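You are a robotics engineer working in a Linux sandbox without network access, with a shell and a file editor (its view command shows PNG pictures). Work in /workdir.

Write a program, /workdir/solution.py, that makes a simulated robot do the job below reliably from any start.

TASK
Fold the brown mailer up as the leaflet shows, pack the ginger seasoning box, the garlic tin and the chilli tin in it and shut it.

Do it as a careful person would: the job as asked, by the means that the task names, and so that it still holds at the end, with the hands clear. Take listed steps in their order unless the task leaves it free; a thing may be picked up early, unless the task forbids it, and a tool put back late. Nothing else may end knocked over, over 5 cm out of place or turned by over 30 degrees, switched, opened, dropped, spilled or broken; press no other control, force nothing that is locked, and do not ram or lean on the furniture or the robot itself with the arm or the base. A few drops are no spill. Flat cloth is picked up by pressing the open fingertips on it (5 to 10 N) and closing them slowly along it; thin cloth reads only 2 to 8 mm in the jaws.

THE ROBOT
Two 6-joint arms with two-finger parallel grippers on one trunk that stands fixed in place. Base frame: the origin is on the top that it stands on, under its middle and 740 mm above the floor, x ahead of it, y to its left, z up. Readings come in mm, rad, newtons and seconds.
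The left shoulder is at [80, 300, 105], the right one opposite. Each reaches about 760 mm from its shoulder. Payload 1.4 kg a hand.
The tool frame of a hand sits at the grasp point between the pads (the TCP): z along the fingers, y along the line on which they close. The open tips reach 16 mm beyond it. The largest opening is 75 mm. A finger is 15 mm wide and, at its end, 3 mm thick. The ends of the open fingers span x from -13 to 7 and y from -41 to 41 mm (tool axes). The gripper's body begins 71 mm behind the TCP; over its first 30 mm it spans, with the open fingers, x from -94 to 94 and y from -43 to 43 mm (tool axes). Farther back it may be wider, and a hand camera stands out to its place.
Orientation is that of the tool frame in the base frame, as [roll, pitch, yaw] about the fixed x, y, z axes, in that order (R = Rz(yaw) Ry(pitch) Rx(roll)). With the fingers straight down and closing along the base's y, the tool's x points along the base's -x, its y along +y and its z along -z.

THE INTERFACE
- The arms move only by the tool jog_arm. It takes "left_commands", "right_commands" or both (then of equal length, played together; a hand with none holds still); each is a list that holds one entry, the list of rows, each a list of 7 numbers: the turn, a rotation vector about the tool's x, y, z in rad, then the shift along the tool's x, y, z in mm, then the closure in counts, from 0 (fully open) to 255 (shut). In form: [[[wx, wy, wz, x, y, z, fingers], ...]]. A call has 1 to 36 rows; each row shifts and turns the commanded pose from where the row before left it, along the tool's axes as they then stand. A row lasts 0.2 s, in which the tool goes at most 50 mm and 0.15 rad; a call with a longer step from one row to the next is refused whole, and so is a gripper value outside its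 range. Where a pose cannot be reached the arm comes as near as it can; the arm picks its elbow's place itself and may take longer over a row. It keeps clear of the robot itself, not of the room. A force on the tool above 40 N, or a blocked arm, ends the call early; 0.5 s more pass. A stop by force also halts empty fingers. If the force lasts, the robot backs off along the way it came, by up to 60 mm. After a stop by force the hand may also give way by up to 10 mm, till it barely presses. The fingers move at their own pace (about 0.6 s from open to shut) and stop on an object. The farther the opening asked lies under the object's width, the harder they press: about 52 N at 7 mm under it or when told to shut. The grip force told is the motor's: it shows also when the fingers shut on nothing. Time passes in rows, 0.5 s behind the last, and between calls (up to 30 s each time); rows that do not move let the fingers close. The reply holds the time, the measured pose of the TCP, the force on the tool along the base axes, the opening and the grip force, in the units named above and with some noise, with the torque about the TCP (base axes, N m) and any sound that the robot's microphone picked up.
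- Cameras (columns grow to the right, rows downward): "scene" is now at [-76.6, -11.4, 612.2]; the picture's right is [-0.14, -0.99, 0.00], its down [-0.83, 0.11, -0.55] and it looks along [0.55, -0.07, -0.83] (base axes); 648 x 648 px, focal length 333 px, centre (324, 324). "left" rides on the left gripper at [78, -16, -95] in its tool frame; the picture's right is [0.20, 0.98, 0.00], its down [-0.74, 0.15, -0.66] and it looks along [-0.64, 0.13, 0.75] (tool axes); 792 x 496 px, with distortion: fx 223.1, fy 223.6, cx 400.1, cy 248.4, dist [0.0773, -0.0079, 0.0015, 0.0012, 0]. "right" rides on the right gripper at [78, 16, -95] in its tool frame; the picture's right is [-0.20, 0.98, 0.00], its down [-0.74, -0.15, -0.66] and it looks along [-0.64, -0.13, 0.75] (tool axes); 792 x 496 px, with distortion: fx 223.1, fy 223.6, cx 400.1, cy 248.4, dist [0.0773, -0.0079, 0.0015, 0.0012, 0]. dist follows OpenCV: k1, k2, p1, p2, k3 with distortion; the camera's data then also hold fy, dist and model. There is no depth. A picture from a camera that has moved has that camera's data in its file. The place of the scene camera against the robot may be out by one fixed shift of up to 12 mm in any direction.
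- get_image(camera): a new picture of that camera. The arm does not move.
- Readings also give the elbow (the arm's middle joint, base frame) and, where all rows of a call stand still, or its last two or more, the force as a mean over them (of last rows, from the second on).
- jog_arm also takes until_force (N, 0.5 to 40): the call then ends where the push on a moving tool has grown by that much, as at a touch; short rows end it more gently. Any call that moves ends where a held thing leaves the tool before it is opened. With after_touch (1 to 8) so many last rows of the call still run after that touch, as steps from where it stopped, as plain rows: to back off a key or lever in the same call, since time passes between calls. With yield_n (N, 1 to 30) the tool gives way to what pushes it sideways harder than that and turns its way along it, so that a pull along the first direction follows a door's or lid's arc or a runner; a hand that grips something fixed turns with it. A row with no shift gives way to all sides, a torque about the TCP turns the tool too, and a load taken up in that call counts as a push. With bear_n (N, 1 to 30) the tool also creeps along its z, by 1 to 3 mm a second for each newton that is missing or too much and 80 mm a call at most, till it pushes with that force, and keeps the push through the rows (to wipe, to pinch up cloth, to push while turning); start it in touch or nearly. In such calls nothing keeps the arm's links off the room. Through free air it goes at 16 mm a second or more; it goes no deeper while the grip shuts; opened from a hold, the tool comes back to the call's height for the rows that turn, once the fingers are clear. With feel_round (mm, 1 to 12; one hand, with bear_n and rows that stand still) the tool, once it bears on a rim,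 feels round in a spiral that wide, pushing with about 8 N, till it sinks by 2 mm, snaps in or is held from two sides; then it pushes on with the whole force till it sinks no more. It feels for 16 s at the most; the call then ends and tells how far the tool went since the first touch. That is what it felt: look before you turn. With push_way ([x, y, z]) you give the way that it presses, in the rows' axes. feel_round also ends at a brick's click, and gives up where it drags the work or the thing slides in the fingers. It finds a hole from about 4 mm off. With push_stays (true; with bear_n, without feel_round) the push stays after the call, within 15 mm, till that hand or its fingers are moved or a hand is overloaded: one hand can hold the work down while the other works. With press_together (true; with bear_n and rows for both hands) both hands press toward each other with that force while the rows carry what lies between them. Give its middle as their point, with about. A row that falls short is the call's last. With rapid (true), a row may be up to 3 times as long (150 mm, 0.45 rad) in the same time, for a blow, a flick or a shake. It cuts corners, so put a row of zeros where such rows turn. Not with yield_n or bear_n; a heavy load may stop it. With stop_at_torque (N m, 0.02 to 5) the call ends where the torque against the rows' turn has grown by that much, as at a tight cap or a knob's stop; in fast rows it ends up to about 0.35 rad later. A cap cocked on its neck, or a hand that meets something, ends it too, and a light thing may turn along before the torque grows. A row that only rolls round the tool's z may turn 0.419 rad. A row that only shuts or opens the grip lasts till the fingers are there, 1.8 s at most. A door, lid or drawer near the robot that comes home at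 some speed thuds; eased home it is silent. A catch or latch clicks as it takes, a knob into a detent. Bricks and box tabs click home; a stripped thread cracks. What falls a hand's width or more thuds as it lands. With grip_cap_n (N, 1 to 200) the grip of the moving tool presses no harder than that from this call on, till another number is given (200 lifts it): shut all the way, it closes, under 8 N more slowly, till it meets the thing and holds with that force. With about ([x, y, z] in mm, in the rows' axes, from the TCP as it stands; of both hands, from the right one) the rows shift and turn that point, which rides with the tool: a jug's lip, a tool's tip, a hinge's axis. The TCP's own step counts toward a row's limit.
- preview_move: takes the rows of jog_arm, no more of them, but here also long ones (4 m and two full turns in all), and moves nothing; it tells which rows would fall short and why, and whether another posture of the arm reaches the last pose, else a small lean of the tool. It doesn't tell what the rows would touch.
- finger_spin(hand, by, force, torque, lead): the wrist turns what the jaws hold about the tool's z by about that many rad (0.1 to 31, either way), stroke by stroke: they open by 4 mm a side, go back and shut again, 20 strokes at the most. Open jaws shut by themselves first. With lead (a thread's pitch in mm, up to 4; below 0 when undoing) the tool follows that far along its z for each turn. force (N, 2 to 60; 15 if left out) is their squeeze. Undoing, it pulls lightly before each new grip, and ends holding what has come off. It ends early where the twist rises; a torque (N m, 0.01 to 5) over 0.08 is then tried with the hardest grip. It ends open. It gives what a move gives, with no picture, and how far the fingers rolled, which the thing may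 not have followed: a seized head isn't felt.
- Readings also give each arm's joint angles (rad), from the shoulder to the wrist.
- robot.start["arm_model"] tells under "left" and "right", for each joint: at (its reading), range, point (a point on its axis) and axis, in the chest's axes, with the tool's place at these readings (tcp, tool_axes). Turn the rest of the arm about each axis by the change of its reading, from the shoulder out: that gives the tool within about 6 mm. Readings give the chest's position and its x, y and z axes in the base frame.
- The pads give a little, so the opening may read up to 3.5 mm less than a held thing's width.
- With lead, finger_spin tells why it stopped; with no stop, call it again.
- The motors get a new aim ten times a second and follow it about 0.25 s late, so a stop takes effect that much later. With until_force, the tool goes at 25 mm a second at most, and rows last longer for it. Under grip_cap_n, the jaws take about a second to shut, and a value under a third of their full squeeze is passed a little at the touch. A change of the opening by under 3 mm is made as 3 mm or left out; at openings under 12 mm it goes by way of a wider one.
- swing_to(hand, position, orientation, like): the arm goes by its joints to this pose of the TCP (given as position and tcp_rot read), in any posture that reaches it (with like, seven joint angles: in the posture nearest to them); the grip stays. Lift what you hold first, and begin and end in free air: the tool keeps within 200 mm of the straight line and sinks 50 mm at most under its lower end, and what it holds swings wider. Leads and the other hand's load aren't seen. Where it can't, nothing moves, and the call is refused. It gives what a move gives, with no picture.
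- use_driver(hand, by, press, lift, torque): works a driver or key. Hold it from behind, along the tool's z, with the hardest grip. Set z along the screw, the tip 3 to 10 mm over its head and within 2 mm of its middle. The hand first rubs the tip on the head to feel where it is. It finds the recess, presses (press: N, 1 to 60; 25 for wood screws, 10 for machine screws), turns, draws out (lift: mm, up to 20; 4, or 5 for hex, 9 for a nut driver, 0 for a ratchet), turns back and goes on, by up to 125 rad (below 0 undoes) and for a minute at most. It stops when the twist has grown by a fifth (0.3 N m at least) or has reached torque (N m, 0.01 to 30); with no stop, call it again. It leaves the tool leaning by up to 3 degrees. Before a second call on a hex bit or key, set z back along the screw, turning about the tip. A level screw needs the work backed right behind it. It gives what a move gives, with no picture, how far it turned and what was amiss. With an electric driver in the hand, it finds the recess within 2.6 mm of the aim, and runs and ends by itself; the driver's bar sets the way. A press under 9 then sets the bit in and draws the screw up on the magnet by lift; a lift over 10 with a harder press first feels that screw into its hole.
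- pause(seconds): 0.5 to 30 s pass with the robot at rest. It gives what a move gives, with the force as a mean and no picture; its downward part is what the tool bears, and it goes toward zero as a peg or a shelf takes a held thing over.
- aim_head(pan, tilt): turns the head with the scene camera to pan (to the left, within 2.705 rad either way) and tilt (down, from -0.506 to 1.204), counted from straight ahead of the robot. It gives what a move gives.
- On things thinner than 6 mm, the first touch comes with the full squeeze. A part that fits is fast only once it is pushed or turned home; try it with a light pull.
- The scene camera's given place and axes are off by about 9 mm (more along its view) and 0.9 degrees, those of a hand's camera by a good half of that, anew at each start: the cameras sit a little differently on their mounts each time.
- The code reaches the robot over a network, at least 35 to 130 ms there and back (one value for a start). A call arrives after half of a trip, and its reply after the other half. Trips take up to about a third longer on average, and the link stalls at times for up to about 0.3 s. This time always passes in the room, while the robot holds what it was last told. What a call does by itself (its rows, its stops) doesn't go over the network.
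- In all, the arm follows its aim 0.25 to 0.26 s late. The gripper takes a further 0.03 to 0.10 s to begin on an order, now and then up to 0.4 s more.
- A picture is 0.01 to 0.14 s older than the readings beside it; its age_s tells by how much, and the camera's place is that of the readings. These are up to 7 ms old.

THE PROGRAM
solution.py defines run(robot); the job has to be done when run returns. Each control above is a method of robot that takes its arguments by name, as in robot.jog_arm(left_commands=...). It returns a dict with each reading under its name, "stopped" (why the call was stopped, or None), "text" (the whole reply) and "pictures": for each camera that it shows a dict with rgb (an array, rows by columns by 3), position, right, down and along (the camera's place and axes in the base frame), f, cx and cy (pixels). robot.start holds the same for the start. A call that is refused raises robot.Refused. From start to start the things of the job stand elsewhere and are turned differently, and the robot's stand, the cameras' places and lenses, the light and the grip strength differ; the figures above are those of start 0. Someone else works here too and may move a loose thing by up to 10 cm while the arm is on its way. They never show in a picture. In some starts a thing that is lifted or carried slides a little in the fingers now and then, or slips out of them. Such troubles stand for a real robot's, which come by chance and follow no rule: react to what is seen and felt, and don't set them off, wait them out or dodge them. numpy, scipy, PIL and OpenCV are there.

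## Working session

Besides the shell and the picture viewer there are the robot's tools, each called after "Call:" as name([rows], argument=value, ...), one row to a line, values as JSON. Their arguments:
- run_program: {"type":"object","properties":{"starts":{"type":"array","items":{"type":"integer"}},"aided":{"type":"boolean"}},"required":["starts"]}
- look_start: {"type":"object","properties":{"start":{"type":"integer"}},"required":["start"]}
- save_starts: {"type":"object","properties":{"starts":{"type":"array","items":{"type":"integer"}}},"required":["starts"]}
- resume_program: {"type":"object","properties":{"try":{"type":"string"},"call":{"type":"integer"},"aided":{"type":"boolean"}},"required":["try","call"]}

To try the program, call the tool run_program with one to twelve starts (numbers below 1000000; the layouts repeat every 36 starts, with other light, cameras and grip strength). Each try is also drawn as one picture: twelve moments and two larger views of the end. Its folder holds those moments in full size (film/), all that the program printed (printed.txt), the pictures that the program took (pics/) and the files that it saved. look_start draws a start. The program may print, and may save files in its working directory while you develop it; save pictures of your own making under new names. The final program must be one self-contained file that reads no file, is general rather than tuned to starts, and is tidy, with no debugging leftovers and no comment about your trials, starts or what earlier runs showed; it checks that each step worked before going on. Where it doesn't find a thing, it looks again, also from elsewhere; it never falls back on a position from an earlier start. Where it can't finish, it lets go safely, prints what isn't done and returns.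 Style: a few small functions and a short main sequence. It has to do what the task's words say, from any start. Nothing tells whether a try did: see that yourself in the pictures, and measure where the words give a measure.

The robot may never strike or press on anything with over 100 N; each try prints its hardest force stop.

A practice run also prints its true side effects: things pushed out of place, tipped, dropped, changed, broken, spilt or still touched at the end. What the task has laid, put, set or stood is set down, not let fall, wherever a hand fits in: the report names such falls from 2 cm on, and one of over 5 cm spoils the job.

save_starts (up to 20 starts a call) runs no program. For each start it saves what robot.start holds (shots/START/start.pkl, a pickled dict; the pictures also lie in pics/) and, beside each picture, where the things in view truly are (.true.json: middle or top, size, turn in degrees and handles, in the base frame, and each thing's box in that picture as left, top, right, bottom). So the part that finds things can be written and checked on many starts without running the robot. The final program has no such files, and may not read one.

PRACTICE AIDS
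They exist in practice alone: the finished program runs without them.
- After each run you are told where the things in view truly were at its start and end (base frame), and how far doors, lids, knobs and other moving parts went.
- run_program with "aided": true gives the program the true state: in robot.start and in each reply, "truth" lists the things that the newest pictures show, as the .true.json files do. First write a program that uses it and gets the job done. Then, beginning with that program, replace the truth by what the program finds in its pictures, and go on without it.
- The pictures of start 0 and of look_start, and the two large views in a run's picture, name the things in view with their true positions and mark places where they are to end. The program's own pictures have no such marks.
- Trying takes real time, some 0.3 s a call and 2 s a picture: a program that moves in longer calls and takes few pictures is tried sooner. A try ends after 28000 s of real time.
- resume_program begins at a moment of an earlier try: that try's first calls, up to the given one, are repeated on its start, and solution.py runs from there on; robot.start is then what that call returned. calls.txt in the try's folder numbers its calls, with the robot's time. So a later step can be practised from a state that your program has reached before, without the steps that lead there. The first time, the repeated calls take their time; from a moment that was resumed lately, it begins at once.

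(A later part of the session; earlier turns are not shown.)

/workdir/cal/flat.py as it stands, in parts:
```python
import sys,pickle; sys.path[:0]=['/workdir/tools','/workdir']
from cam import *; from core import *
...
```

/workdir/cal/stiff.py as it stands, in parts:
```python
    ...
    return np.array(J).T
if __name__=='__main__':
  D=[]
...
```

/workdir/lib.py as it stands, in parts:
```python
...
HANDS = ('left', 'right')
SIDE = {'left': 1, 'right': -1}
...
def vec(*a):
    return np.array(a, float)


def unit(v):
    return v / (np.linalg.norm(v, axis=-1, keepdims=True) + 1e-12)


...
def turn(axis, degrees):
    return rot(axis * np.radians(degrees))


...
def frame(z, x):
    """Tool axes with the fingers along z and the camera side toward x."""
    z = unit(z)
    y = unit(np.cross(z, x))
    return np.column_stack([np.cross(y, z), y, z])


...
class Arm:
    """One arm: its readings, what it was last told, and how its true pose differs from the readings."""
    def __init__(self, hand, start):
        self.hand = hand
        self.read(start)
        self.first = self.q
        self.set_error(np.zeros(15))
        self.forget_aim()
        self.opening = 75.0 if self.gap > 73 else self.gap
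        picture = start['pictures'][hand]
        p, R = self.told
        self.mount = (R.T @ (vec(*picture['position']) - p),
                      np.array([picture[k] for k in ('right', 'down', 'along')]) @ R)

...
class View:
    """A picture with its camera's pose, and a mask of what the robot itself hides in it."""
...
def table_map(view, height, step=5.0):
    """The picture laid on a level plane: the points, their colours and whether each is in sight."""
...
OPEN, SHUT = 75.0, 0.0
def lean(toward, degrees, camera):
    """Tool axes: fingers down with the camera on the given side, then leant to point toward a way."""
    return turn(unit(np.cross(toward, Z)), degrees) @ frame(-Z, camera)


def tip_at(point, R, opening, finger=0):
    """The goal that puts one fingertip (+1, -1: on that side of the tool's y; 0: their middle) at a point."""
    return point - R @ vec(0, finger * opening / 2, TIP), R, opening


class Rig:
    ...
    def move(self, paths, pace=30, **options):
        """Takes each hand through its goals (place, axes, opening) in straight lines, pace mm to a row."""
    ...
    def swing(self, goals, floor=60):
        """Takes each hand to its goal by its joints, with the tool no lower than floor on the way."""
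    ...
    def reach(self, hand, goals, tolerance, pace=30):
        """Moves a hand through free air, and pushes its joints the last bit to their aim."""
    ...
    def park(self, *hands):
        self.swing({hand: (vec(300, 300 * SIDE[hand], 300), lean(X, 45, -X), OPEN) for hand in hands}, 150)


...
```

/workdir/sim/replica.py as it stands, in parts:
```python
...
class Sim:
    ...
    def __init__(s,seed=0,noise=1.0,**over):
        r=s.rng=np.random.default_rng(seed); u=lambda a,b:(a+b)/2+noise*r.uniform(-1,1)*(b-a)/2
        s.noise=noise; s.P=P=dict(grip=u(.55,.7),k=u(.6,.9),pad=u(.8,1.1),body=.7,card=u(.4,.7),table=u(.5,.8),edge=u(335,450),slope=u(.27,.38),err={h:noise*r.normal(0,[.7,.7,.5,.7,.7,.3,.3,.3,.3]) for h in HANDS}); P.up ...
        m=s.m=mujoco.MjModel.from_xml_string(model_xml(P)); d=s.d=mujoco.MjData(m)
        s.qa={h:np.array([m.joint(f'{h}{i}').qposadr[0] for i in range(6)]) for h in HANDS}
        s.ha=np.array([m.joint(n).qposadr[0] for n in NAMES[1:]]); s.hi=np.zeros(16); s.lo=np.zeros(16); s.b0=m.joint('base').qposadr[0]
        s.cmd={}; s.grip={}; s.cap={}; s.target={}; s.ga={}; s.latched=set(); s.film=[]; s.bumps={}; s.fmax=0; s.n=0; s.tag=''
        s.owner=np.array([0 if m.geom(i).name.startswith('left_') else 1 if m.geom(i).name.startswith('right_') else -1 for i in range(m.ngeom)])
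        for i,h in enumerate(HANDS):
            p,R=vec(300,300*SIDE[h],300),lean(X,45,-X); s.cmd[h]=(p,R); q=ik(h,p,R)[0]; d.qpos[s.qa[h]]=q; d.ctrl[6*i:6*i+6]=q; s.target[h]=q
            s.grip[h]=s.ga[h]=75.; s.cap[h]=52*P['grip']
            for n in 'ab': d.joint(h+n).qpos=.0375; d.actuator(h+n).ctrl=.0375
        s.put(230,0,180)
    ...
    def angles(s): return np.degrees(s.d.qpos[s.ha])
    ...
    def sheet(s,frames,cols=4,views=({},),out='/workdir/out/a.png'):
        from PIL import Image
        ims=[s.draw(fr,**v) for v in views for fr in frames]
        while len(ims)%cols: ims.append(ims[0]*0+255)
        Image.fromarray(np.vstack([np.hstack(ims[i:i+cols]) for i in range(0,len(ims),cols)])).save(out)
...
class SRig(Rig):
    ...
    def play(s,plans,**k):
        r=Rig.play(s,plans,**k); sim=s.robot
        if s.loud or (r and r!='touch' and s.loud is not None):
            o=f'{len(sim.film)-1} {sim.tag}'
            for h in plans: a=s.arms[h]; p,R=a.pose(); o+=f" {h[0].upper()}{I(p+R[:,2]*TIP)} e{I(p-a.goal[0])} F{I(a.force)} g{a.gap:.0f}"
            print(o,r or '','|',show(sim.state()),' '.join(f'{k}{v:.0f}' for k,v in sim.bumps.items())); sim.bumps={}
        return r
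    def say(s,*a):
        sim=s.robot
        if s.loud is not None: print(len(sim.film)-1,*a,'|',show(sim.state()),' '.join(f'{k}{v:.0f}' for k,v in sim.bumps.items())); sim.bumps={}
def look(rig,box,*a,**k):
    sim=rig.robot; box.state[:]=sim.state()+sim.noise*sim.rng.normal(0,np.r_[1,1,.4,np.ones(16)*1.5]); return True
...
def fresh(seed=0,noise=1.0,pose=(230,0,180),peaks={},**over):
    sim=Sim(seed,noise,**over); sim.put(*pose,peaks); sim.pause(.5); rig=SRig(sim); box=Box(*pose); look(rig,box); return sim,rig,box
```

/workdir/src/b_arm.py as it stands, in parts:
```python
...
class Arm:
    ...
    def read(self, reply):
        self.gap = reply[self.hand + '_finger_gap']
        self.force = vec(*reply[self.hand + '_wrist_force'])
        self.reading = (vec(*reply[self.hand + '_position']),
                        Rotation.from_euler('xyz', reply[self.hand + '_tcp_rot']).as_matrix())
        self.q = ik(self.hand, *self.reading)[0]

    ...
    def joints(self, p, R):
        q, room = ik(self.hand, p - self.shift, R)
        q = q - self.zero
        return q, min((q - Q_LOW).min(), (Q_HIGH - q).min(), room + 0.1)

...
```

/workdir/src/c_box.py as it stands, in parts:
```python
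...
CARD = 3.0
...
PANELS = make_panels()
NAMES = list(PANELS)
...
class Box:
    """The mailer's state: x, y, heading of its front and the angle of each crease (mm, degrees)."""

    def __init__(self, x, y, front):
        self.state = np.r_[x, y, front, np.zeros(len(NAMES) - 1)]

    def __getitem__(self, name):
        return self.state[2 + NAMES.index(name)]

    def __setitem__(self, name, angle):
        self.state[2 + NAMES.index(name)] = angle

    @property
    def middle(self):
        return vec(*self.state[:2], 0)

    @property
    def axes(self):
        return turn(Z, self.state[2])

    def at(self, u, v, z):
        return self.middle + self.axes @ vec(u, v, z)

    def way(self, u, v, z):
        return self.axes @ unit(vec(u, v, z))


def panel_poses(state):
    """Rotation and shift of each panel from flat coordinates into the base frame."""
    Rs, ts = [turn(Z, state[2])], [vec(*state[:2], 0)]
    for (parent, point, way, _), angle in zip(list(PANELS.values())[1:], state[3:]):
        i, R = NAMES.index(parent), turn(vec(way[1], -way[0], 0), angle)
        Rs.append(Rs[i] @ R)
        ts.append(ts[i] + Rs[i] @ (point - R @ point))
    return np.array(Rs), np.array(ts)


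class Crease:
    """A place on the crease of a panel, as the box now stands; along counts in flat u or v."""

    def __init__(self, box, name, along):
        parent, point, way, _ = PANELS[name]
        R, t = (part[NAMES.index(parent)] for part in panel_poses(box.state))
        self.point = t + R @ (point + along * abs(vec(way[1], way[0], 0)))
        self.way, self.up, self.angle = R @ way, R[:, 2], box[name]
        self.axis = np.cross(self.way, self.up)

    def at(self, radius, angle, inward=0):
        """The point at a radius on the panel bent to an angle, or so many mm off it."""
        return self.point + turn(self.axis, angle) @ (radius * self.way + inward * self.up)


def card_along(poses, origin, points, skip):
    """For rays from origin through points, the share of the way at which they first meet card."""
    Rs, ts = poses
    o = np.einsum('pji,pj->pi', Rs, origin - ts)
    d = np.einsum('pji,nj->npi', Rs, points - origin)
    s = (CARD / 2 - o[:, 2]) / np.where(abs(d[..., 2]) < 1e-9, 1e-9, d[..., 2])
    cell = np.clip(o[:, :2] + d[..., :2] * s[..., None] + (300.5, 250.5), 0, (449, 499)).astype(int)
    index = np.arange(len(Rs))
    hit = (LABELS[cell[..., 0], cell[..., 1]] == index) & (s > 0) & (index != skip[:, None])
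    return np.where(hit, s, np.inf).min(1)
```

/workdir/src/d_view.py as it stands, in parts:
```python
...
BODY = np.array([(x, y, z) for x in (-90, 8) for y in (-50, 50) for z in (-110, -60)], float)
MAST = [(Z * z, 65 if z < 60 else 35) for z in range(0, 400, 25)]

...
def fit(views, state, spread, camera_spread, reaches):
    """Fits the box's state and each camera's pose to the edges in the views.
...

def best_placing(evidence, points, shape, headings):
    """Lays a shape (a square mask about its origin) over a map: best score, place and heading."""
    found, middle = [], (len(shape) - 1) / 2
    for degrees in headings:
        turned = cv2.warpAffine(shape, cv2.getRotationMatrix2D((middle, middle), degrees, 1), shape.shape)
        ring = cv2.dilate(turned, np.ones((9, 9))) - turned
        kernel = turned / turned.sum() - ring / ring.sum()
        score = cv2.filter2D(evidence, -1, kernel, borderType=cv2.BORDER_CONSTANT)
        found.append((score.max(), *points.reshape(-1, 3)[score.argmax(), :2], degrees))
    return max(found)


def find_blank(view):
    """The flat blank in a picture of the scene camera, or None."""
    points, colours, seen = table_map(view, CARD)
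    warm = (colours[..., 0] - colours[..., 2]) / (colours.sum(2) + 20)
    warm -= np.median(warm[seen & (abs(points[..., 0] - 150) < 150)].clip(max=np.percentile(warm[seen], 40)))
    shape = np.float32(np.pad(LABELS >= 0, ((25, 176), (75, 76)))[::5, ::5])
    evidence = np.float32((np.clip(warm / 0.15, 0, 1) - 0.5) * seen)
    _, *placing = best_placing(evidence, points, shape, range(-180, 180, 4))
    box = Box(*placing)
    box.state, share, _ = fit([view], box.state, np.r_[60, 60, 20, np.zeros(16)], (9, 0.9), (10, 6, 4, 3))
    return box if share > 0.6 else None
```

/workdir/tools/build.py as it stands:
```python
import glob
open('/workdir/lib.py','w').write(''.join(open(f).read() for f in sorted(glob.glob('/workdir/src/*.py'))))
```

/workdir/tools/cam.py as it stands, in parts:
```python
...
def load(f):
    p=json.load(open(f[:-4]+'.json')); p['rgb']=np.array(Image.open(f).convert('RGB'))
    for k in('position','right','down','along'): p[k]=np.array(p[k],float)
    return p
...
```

```bash
cd /workdir
python3 - <<'EOF'
import re
s=open('/workdir/src/c_box.py').read()
a=s.index('    @property\n    def middle'); b=s.index('def panel_poses')
s=s[:a]+'''    @property
    def middle(self):
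        return vec(*self.state[:2], 0)

    def bent(self, angles):
        """A copy with some creases at other angles."""
        other = Box(0, 0, 0)
        other.state = self.state.copy()
        for name, angle in angles.items():
            other[name] = angle
        return other

    def at(self, u, v, z, panel='base'):
        """Where a point of the flat blank now is; z is 0 on a panel's outer face."""
        R, t = (part[NAMES.index(panel)] for part in panel_poses(self.state))
        return t + R @ vec(u, v, z)

    def way(self, u, v, z, panel='base'):
        return unit(self.at(u, v, z, panel) - self.at(0, 0, 0, panel))


'''+s[b:]
a=s.index('class Crease'); b=s.index('def card_along')
s=s[:a]+s[b:]
open('/workdir/src/c_box.py','w').write(s)
s=open('/workdir/sim/replica.py').read()
s=s.replace("pad=u(.8,1.1),body=.7,card=u(.4,.7),table=u(.5,.8)","pad=u(1.0,1.4),body=.7,card=u(.4,.7),table=u(.35,.75)")
open('/workdir/sim/replica.py','w').write(s)
EOF
cat > src/f_skills.py <<'EOF'
# ---------------------------------------------------------------- handling
# At the folding place the front wall faces the robot, so v grows toward the right hand.

WALL = 63.5
SIGN = {'left': '-', 'right': '+'}


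def backed(goal, by, way=None):
    """The same goal, drawn back along the fingers (or shifted along a way)."""
    p, R, opening = goal
    return p + by * (-R[:, 2] if way is None else way), R, opening


def room_for(arm, goals):
    return min(arm.joints(p, R)[1] for p, R, _ in goals)


def corner(R):
    """How far the middle of a leaning fingertip lies above its lower corner."""
    return 7 * abs(R[2, 0]) * Z


def outward(box, hand, degrees=0):
    """The level way from the box to a hand's side, or turned from there toward the front."""
    a = np.radians(degrees)
    return box.way(np.sin(a), -SIDE[hand] * np.cos(a), 0)


def hold(rig, hand, box, u, v, tilt, opening=SHUT, swivel=0):
    """Presses the base down with the fingertips, the hand leaning off to its own side."""
    arm, out = rig.arms[hand], outward(box, hand, swivel)
    R, point = lean(-out, tilt, out), box.at(u, -SIDE[hand] * v, CARD)
    goal = tip_at(point + corner(R), R, opening)
    rig.swing({hand: backed(backed(goal, 60), 60, Z)})
    rig.reach(hand, [backed(goal, 50, Z), backed(goal, 5, Z)], 3)
    rig.move({hand: [goal, arm.pressing(goal, -18 * Z, point)]}, 5)
    return goal


def let_go(rig, hand, goal):
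    rig.move({hand: [backed(goal, 3, Z)]}, 8)
    rig.move({hand: [backed(goal, 50, Z), backed(backed(goal, 70), 70, Z)]})


def lever(rig, hand, box, panel, along, R, lean_in):
    """One fingertip presses into the crease, the other shuts on the flap's edge, and the hand leans in."""
    arm, (_, point, flat, _) = rig.arms[hand], PANELS[panel]
    way = box.way(*flat)
    pivot = box.at(*(point - 2 * flat)[:2] + along * abs(flat[1::-1]), CARD)
    inner = -np.sign(R[:, 1] @ way)

    def on_pivot(angle, opening, up=0):
        return tip_at(pivot + corner(R) + up * Z, turn(np.cross(way, Z), angle) @ R, opening, inner)

    def pressing(angle, gap, opening):
        return *arm.pressing(on_pivot(angle, gap), -18 * Z, pivot)[:2], opening

    wide = min(WALL * np.cos(np.radians(box[panel])) + 10, OPEN)
    rig.swing({hand: on_pivot(-2, wide, 70)})
    rig.reach(hand, [on_pivot(-2, wide, 4)], 1.5)
    rig.move({hand: [on_pivot(-2, wide), pressing(-2, wide, wide)]}, 5)
    rig.play({hand: [(arm.aim, SHUT)]}, hold=4, grip_cap_n=22)
    gap = arm.gap
    lean_in *= gap > 15
    rig.move({hand: [pressing(a, gap, SHUT) for a in np.linspace(0, lean_in, 6)[1:]]}, 20)
    arm.opening = wide = min(gap + 12, OPEN)
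    rig.move({hand: [on_pivot(lean_in, wide, 3), on_pivot(lean_in / 2, OPEN, 12), on_pivot(0, OPEN, 80)]},
             grip_cap_n=200)


def fold_back(rig, box):
    """The left hand forks the overhanging lid and lifts it; then it grips it and bears the back wall down."""
    arm, inward, upright = rig.arms['left'], box.way(0, 1, 0), 95

    def fork(back, lid, opening, clear=0, v=-72):
        state = box.bent({'back': back, 'lid': lid})
        up, along = state.way(0, 0, 1, 'lid'), state.way(1, 0, 0, 'lid')
        tilt = np.radians(np.interp(back, (0, upright), (20, 30)))
        R = frame(inward * np.cos(tilt) + (along if back >= upright else -Z) * np.sin(tilt), along)
        return tip_at(state.at(-146, v, -clear, 'lid'), R, opening, -np.sign(R[:, 1] @ up))

    def bearing(back, lid, force):
        return arm.pressing(fork(back, lid, SHUT, -1.5), -force * Z, box.bent({'back': back}).at(-119.5, -72, 0, 'back'))

    holder = hold(rig, 'right', box, 32, 30, 48)
    start = box['back']
    rig.swing({'left': backed(fork(start, 0, 70, 14, -185), 60, Z)})
    rig.move({'left': [fork(start, 0, 70, 14, -185), fork(start, 0, 70, 14)]}, 20)
    rig.move({'left': [fork(a, 8, np.interp(a, (0, upright), (70, 25))) for a in np.linspace(start, upright, 9)]}, 22)
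    rig.move({'left': [fork(upright, 0, 25), fork(upright, 0, SHUT, -1.5)]}, 8, hold=3)
    rig.move({'left': [bearing(upright + 8, -10, 8)]}, 10)
    let_go(rig, 'right', holder)
    path = [(115, -15, 8), (130, -20, 6), (145, -25, 5), (163, -28, 5)]
    rig.move({'left': [bearing(*step) for step in path]}, 15, hold=1)
    rig.move({'left': [bearing(145, -20, 3), bearing(125, -12, 3), bearing(105, -5, 2), bearing(90, 0, 0)]}, 20)
    rig.move({'left': [fork(90, 0, 50, 25), fork(90, 0, 50, 25, -190)]})


def fold_front(rig, box):
    """With the base held, a fingertip pushes the front wall over until it nearly lies on the base."""
    holder = hold(rig, 'right', box, -20, 62, 32)
    out = outward(box, 'left')
    R = lean(-out, 32, out)

    def on_wall(angle, push=0):
        state = box.bent({'front': angle})
        point = state.at(106, -62, -4, 'front')
        return rig.arms['left'].pressing(tip_at(point + corner(R), R, SHUT), push * state.way(0, 0, 1, 'front'), point)

    start = box['front'] - 25
    rig.swing({'left': backed(on_wall(start), 80, Z)})
    rig.move({'left': [on_wall(a, a / 50) for a in np.linspace(start, 172, 10)]}, 18, hold=1)
    rig.move({'left': [on_wall(a) for a in np.linspace(160, 65, 6)] + [backed(on_wall(65), 80, Z)]})
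    let_go(rig, 'right', holder)
EOF
cat > /tmp/t1.py <<'EOF'
import sys,time; sys.path.insert(0,'/workdir/sim')
from replica import *
t=time.time(); sim,rig,box=fresh(0,0,(275,0,180),{'front':110},edge=375); rig.loud=True
try:
    for h in HANDS:
        rig.loud=False; lever(rig,h,box,'inner'+SIGN[h],0,frame(-Z,box.way(1,0,0)),36); look(rig,box); rig.say('lever',h); rig.park(h)
    n0=len(sim.film); rig.loud=True
    fold_back(rig,box); look(rig,box); rig.say('back',sim.hi[:3])
    fold_front(rig,box); rig.say('front',sim.hi[:3])
except Failed as e: print(e)
print(sim.d.time,time.time()-t); n=len(sim.film); sim.sheet(np.linspace(n0+30,n-1,12).astype(int),views=[dict(az=110,el=20,span=520)])
EOF
python3 tools/build.py; python3 /tmp/t1.py
```

```text
51  L(278,209,1) e(0,0,0) F(1,0,12) g0 force | (273,4,179) fr=49 li=-8 be-=3 
69 lever left | (275,-16,181) fr=48 li=-6 
145 lever right | (276,7,180) fr=47 li=-7 
176  R(244,-68,108) e(0,0,0) F(0,0,0) g0  | (276,7,180) fr=47 ba=-3 li=-6 
186  R(245,-24,12) e(1,-1,-1) F(0,0,0) g0  | (276,7,180) fr=47 ba=-3 li=-5 
202  R(244,-25,4) e(17,30,26) F(-1,-3,24) g0  | (276,7,180) fr=47 li=-12 
220  L(422,180,73) e(0,0,-3) F(0,0,0) g69  | (276,7,180) fr=47 li=-9 
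232  L(423,68,12) e(0,1,-4) F(0,0,0) g69  | (276,6,180) fr=47 li=-4 wi-=8 
267  L(326,90,81) e(15,11,-6) F(5,12,2) g25  | (280,2,176) fr=47 ba=93 tu=-27 wi-=38 L_body:wing-7 R_m5:tuck5
278  L(340,95,81) e(0,0,0) F(-9,-4,-3) g0 force | (275,-1,181) fr=47 ba=77 li=20 tu=-3 wi-=4 R_m5:tuck21 L_body:wing-17
285  L(341,98,80) e(0,0,0) F(12,7,2) g0 force | (271,-1,181) fr=46 ba=73 li=25 tu=-4 wi-=3 
288  R(249,-24,8) e(0,0,0) F(0,0,0) g0 force | (260,0,179) fr=45 ba=68 li=28 tu=-10 wi-=5 
296  R(242,-77,121) e(-2,-1,-4) F(0,0,0) g0  | (252,2,175) fr=50 ba=67 li=30 tu=-4 ou+=-3 be-=-3 wi-=9 R_m5:tuck18
the left arm cannot reach [241. 100.  28.]
59.5400000000268 7.680928945541382
```

```bash
cd /workdir; cat out/top.txt | head -40; cat > /tmp/l.py <<'EOF'
import json,glob,numpy as np
for s in range(36):
    T={}
    for f in glob.glob(f'/workdir/shots/{s}/pics/*.true.json'):
        for x in json.load(open(f))['things']: T[x['name']]=x
    b=T['brown mailer']; p=T.get('white prep board')
    o=f"{s} blank {b['centre'][0]:.0f},{b['centre'][1]:.0f},{b['yaw']-90:.0f}"
    if p:
        a=np.radians(p['yaw']); c=np.array(p['centre'][:2]); e=np.array([[np.cos(a),np.sin(a)],[-np.sin(a),np.cos(a)]])
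        cs=np.array([c+i*65*e[0]+j*140*e[1] for i in(-1,1) for j in(-1,1)])
        o+=f" board {c[0]:.0f},{c[1]:.0f},{p['yaw']:.0f} y{cs[:,1].min():.0f}..{cs[:,1].max():.0f} x{cs[:,0].min():.0f}..{cs[:,0].max():.0f}"
    for n in('ginger seasoning box','garlic tin','chilli tin'):
        if n in T: o+=f" {n[:2]}{T[n]['centre'][0]:.0f},{T[n]['centre'][1]:.0f}"+(f",{T[n]['yaw']:.0f}" if n[1]=='i' else '')
    print(o)
EOF
python3 /tmp/l.py; grep -n "lever" -B1 -A1 runs/018_start20/log.txt | head -50
```

```text
%Cpu(s):  2.4 us,  4.8 sy,  0.0 ni, 73.8 id,  0.0 wa,  0.0 hi,  0.0 si, 19.0 st 
  440 root      20   0   37092  20276   5612 S   0.0   0.5   0:08.15 python3.13
%Cpu(s):  0.4 us,  0.2 sy,  0.0 ni, 98.7 id,  0.0 wa,  0.0 hi,  0.0 si,  0.7 st 
  440 root      20   0   37092  20276   5612 S   0.8   0.5   0:08.19 python3.13
%Cpu(s):  0.3 us,  0.2 sy,  0.0 ni, 98.8 id,  0.0 wa,  0.0 hi,  0.1 si,  0.6 st 
  440 root      20   0   37092  20276   5612 S   0.8   0.5   0:08.23 python3.13
%Cpu(s):  0.3 us,  0.3 sy,  0.0 ni, 98.6 id,  0.0 wa,  0.0 hi,  0.0 si,  0.8 st 
  440 root      20   0   37092  20276   5612 S   0.6   0.5   0:08.26 python3.13
%Cpu(s):  0.3 us,  0.3 sy,  0.0 ni, 98.8 id,  0.0 wa,  0.0 hi,  0.0 si,  0.6 st 
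  440 root      20   0   37092  20276   5612 S   0.8   0.5   0:08.30 python3.13
%Cpu(s):  0.3 us,  0.3 sy,  0.0 ni, 98.8 id,  0.1 wa,  0.0 hi,  0.0 si,  0.5 st 
  440 root      20   0   37092  20276   5612 S   0.6   0.5   0:08.33 python3.13
%Cpu(s):  1.3 us,  1.1 sy,  0.0 ni, 94.2 id,  0.2 wa,  0.0 hi,  0.2 si,  3.0 st 
 1588 agent     20   0   19932  16144   8784 S   1.2   0.4   0:00.06 python3.13
 1591 agent     20   0   94644  18692  12592 D   1.0   0.5   0:00.05 python3.13
  440 root      20   0   37092  20276   5612 S   0.8   0.5   0:08.37 python3.13
%Cpu(s):  4.6 us,  1.4 sy,  0.0 ni, 82.4 id,  1.7 wa,  0.0 hi,  1.2 si,  8.7 st 
 1591 agent     20   0  253588  75628  33624 S  11.8   1.9   0:00.64 python3.13
 1588 agent     20   0   19480  15780   8784 S   0.8   0.4   0:00.10 python3.13
  440 root      20   0   37092  20276   5612 S   0.6   0.5   0:08.40 python3.13
%Cpu(s):  0.4 us,  0.4 sy,  0.0 ni, 98.2 id,  0.0 wa,  0.0 hi,  0.0 si,  1.0 st 
  440 root      20   0   37092  20276   5612 S   0.8   0.5   0:08.44 python3.13
 1591 agent     20   0  253588  75688  33676 S   0.2   1.9   0:00.65 python3.13
 1588 agent     20   0   19480  15780   8784 S   0.0   0.4   0:00.10 python3.13
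%Cpu(s):  0.3 us,  0.4 sy,  0.0 ni, 97.8 id,  0.0 wa,  0.0 hi,  0.0 si,  1.5 st 
  440 root      20   0   37092  20276   5612 S   1.0   0.5   0:08.49 python3.13
 1588 agent     20   0   19480  15780   8784 S   0.2   0.4   0:00.11 python3.13
 1591 agent     20   0  253588  75696  33676 S   0.0   1.9   0:00.65 python3.13
%Cpu(s):  0.5 us,  0.4 sy,  0.0 ni, 98.0 id,  0.0 wa,  0.0 hi,  0.0 si,  1.1 st 
  440 root      20   0   37092  20276   5612 S   0.6   0.5   0:08.52 python3.13
 1591 agent     20   0  253588  75700  33676 S   0.2   1.9   0:00.66 python3.13
 1588 agent     20   0   19480  15780   8784 S   0.0   0.4   0:00.11 python3.13
%Cpu(s):  0.4 us,  0.7 sy,  0.0 ni, 97.6 id,  0.0 wa,  0.0 hi,  0.0 si,  1.3 st 
  440 root      20   0   37092  20276   5612 S   0.8   0.5   0:08.56 python3.13
 1588 agent     20   0   19480  15784   8784 S   0.6   0.4   0:00.14 python3.13
 1591 agent     20   0  253588  75720  33676 S   0.6   1.9   0:00.69 python3.13
%Cpu(s):  0.6 us,  0.4 sy,  0.0 ni, 97.7 id,  0.0 wa,  0.0 hi,  0.1 si,  1.2 st 
  440 root      20   0   37092  20276   5612 S   0.6   0.5   0:08.59 python3.13
 1588 agent     20   0   19480  15788   8784 S   0.4   0.4   0:00.16 python3.13
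 1591 agent     20   0  253588  75728  33676 S   0.2   1.9   0:00.70 python3.13
0 blank 301,-265,14 gi303,116,104 ga216,94 ch128,72
1 blank 233,-219,14 board 288,184,3 y41..327 x216..360 gi293,94,3 ga288,184 ch283,274
2 blank 262,179,-23 gi297,602,100 ga208,587 ch120,571
3 blank 241,168,17 gi1,601,-100 ga89,585 ch178,569
4 blank 224,173,16 gi285,628,127 ga213,575 ch140,521
5 blank 221,176,-6 gi227,582,109 ga142,552 ch58,522
6 blank 261,-268,33 board 289,41,93 y-31..113 x146..432 gi379,46,93 ga289,41 ch199,35
7 blank 241,238,10 board 248,576,103 y481..671 x97..399 gi335,596,103 ga248,576 ch160,555
8 blank 246,-188,-7 board 263,237,-174 y91..383 x184..342 gi253,326,-174 ga263,237 ch273,147
9 blank 256,171,-8 gi244,585,114 ga162,548 ch80,511
10 blank 214,167,26 board 160,507,107 y404..610 x7..313 gi246,532,107 ga160,507 ch74,481
11 blank 264,194,-6 gi327,588,97 ga237,578 ch148,567
12 blank 226,138,-21 board 213,509,89 y442..576 x72..354 gi303,507,89 ga213,509 ch123,510
13 blank 261,204,7 gi308,583,112 ga225,549 ch142,516
14 blank 259,-182,-32 board 202,127,-87 y55..199 x59..345 gi112,122,-87 ga202,127 ch292,132
15 blank 243,228,26 gi338,640,104 ga251,617 ch163,595
16 blank 214,-196,27 board 126,155,92 y85..225 x-16..268 gi216,158,92 ga126,155 ch36,152
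17 blank 231,-241,33 board 229,52,84 y-27..131 x83..375 gi318,42,84 ga229,52 ch139,62
18 blank 277,-175,22 board 188,142,84 y63..221 x42..334 gi278,132,84 ga188,142 ch99,152
19 blank 203,148,9 gi249,517,73 ga163,543 ch77,570
20 blank 246,115,15 board 248,478,33 y325..631 x117..379 gi297,403,33 ga248,478 ch199,553
21 blank 212,38,37 board 249,382,28 y228..536 x126..372 gi291,302,28 ga249,382 ch207,462
22 blank 218,178,-25 board 174,544,115 y426..662 x20..328 gi255,582,115 ga174,544 ch93,505
23 blank 229,201,-13 gi222,558,84 ga133,567 ch43,577
24 blank 273,-168,-25 board 227,186,172 y38..334 x143..311 gi240,275,172 ga227,186 ch214,97
25 blank 229,184,30 board 195,506,98 y422..590 x47..343 gi285,518,98 ga195,506 ch106,494
26 blank 220,141,-9 gi246,512,36 ga193,584 ch139,657
27 blank 271,-280,28 board 236,126,75 y27..225 x84..388 gi323,103,75 ga236,126 ch149,149
28 blank 262,212,15 gi266,539,98 ga177,527 ch88,514
29 blank 323,-212,-7 board 282,85,100 y-3..173 x133..431 gi371,101,100 ga282,85 ch194,69
30 blank 214,-154,13 board 294,284,174 y138..430 x215..373 gi304,374,174 ga294,284 ch285,195
31 blank 238,214,-4 gi166,572,116 ga85,533 ch4,493
32 blank 206,-220,1 board 254,186,-21 y32..340 x143..365 gi222,102,-21 ga254,186 ch286,270
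33 blank 225,160,-34 board 140,526,103 y431..621 x-11..291 gi228,547,103 ga140,526 ch52,506
34 blank 225,177,-2 gi220,508,23 ga185,591 ch151,674
35 blank 224,165,-19 board 189,517,82 y433..601 x41..337 gi278,504,82 ga189,517 ch100,530
3-#39 t=78 look [257.7 117.9  12.9  36.8] 0.95 157 | T(256,119,2)14 fr=36
4:#40 lever L(330,182,71) e(-1,1,-1) F(-1,1,1) g61  | T(256,119,2)14 fr=36
5:#41 lever L(326,183,7) e(-4,2,1) F(0,1,1) g61  | T(256,119,2)14 fr=36
6:#42 lever L(332,179,4) e(2,-1,-2) F(-2,1,0) g61  | T(256,119,2)14 fr=36
7:#43 lever L(333,179,5) e(3,-1,-1) F(-2,0,-1) g61  | T(256,119,2)14 fr=36
8:#44 lever L(331,179,5) e(1,-2,-1) F(2,0,0) g61  | T(256,119,2)14 fr=36
9:#45 lever L(330,181,5) e(0,0,0) F(0,0,-2) g61  | T(256,119,2)14 fr=36
10:#46 lever L(328,182,-2) e(-2,1,4) F(3,-2,16) g61  | T(256,119,2)14 fr=36
11:#47 lever L(308,179,-1) e(-21,-1,5) F(-3,-6,16) g2  | T(262,121,2)15 fr=81
12:#48 lever L(304,175,4) e(2,1,8) F(-5,2,29) g10  | T(259,121,2)13 fr=125
13:#49 lever L(341,182,82) e(4,-1,-1) F(-3,1,-1) g75  | T(261,120,2)14 fr=64
14-#50 t=98 look [263.  118.7  13.1  65. ] 0.86 145 | T(261,120,2)14 fr=64
15:#50 t=98 MARK levered | T(261,120,2)14 fr=64
16-#51 carry L(339,104,79) e(-1,-2,-1) F(-1,2,-1) g47  | T(261,120,2)14 fr=64
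```

```bash
cd /workdir; cat > /tmp/t2.py <<'EOF'
import sys,time; sys.path.insert(0,'/workdir/sim')
from replica import *
sim,rig,box=fresh(0,0,(275,0,180),{'front':110},edge=375); rig.loud=True
h='left'; lever(rig,h,box,'inner'+SIGN[h],0,frame(-Z,box.way(1,0,0)),36); print(sim.hi)
sim.sheet([30,36,40,44,48,52,56,60],views=[dict(az=180,el=3,span=160,centre=(275,200,30))])
EOF
python3 /tmp/t2.py; grep -h "lever" runs/016_start20/log.txt runs/017_start20/log.txt | head -24
```

```text
13  L(275,201,72) e(0,-1,0) F(0,0,0) g73  | (275,0,180) fr=49 li=-4 
21  L(274,201,6) e(-1,-2,0) F(0,0,0) g73  | (275,0,180) fr=48 li=-4 
26  L(275,202,5) e(0,-1,-1) F(0,0,0) g73  | (275,0,180) fr=48 li=-5 
31  L(276,203,5) e(0,0,-1) F(0,0,0) g73  | (275,0,180) fr=47 ba=-3 li=-5 
40  L(276,205,-2) e(-5,-8,7) F(0,0,20) g73  | (275,0,180) fr=47 li=-5 
48  L(277,210,-2) e(-3,-4,7) F(-1,-3,19) g18  | (273,4,179) fr=48 li=-8 ou-=-3 in-=3 
51  L(278,209,1) e(0,0,0) F(1,0,12) g0 force | (273,4,179) fr=49 li=-8 be-=3 
69  L(275,204,80) e(0,0,-3) F(0,0,0) g74  | (275,-16,181) fr=48 li=-6 
[110.           0.           0.           0.           0.63532096
   2.3279157    0.31546392   1.12624605   1.02127432   0.
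   1.58469534   3.0834182    0.           1.84067593   4.56729136
   0.        ]
#37 t=76 MARK levered | T(257,119,2)14 fr=35
```

View /workdir/out/a.png

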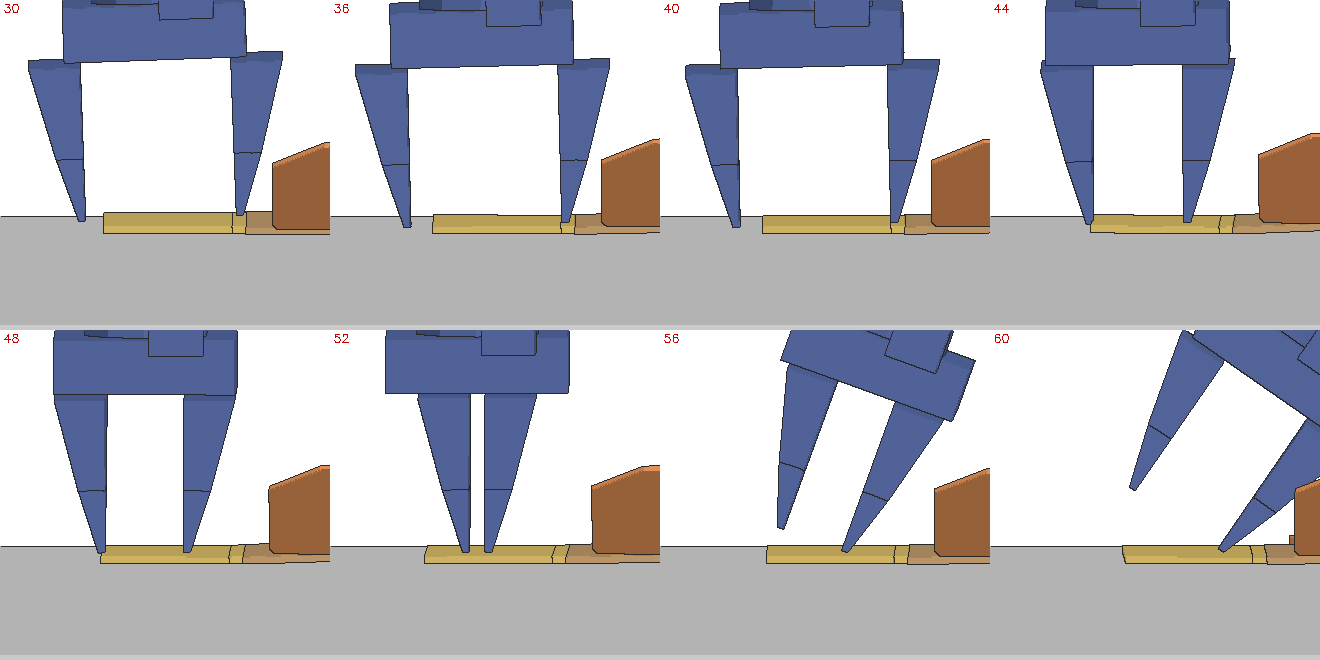

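```bash
cd /workdir; cat > /tmp/tv.py <<'EOF'
import sys,pickle; sys.path.insert(0,'/workdir')
from lib import *
from PIL import Image
def sview(s):
    st=pickle.load(open(f'/workdir/shots/{s}/start.pkl','rb')); p=st['pictures']['scene']; arms=[Arm(h,st) for h in HANDS]
    return View(p,vec(*p['position']),np.array([p[k] for k in('right','down','along')]),arms)
if __name__=='__main__':
    ims=[]
    for s in map(int,sys.argv[1:]):
        v=sview(s); pts,col,seen=table_map(v,0,3.5); im=np.ascontiguousarray(np.uint8(col*(.5+.5*seen[...,None]))[::-1,::-1][:200]); cv2.putText(im,str(s),(3,14),0,.5,(255,255,0),1); ims.append(im)
    while len(ims)%4: ims.append(ims[0]*0)
    Image.fromarray(np.vstack([np.hstack(ims[i:i+4]) for i in range(0,len(ims),4)])).save('/workdir/out/a.png')
EOF
python3 /tmp/tv.py 0 1 6 8 14 16 17 18 24 27 29 30 32 2 3 10 19 21 23 31
```

```text
(no output)
```

View /workdir/out/a.png

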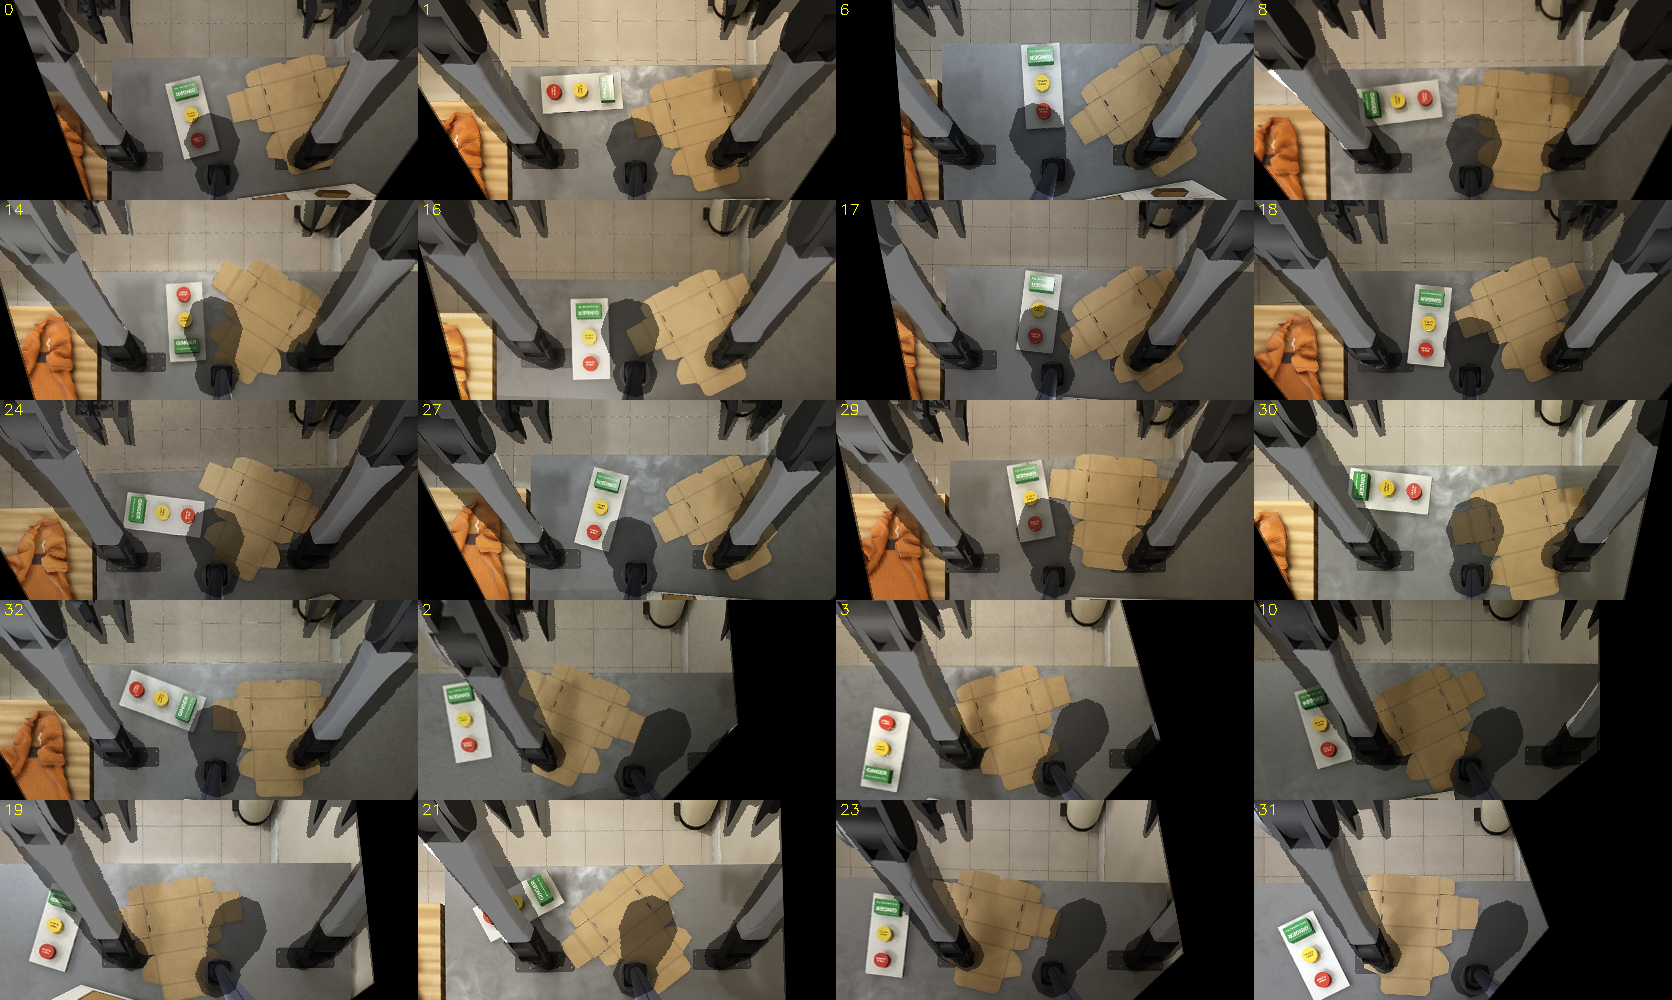

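```bash
cd /workdir; python3 - <<'EOF'
s=open('/workdir/src/d_view.py').read()
s=s.replace("MAST = [(Z * z, 65 if z < 60 else 35) for z in range(0, 400, 25)]","MAST = [(vec(-z / 4, 0, z), 55 if z < 40 else 30) for z in range(0, 400, 25)]")
s=s.rstrip()+'''


def find_table_edge(view):
    """The x of the table's front edge, where its grey gives way to the warmer floor."""
    points, colours, seen = table_map(view, 0, 2.0)
    warm = np.where(seen & (abs(points[..., 1] + 30) < 420), warmth(colours), np.nan)
    rows = np.flatnonzero(abs(points[:, 0, 0] - 400) < 130)
    steps = [np.nanmedian(warm[i + 1:i + 6].mean(0) - warm[i - 5:i].mean(0)) for i in rows]
    return points[rows[np.nanargmax(steps)], 0, 0]


'''
s=s.replace("def best_placing","def warmth(colours):\n    return (colours[..., 0] - colours[..., 2]) / (colours.sum(-1) + 20)\n\n\ndef best_placing")
s=s.replace("warm = (colours[..., 0] - colours[..., 2]) / (colours.sum(2) + 20)","warm = warmth(colours)")
open('/workdir/src/d_view.py','w').write(s)
EOF
python3 tools/build.py; cp /tmp/tv.py tools/tv.py; cat > /tmp/e.py <<'EOF'
import sys,json,glob; sys.path.insert(0,'/workdir/tools')
from tv import *
import warnings; warnings.simplefilter('ignore')
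ims=[]; L={}
for s in range(36):
    T={}
    for f in glob.glob(f'/workdir/shots/{s}/pics/*.true.json'):
        for x in json.load(open(f))['things']: T[x['name']]=x
    b=T['brown mailer']; v=sview(s); box=find_blank(v); box.state[:3]=*b['centre'][:2],b['yaw']-90
    _,share,n=fit([v],box.state,np.zeros(19),(12,1),(10,6,4,3)); e=find_table_edge(v); L[s]=dict(edge=float(e),T=T)
    pts,col,seen=table_map(v,0,2.); im=np.ascontiguousarray(np.uint8(col)[::-1,::-1][40:170,150:570]); r=int((618-e)/2)-40; im[r,::12]=255,0,0;im[r,1::12]=255,0,0; cv2.putText(im,f'{s} {e:.0f}',(3,14),0,.5,(255,255,0),1); ims.append(im)
pickle.dump(L,open('/workdir/sim/layouts.pkl','wb')); print({s:int(L[s]['edge']) for s in L})
Image.fromarray(np.vstack([np.hstack(ims[i:i+4]) for i in range(0,len(ims),4)])).save('/workdir/out/a.png')
EOF
python3 /tmp/e.py
```

```text
{0: 434, 1: 386, 2: 384, 3: 386, 4: 386, 5: 388, 6: 436, 7: 432, 8: 386, 9: 384, 10: 386, 11: 434, 12: 386, 13: 382, 14: 386, 15: 436, 16: 332, 17: 386, 18: 388, 19: 384, 20: 386, 21: 384, 22: 386, 23: 338, 24: 386, 25: 388, 26: 386, 27: 436, 28: 386, 29: 436, 30: 386, 31: 324, 32: 382, 33: 386, 34: 386, 35: 386}
```

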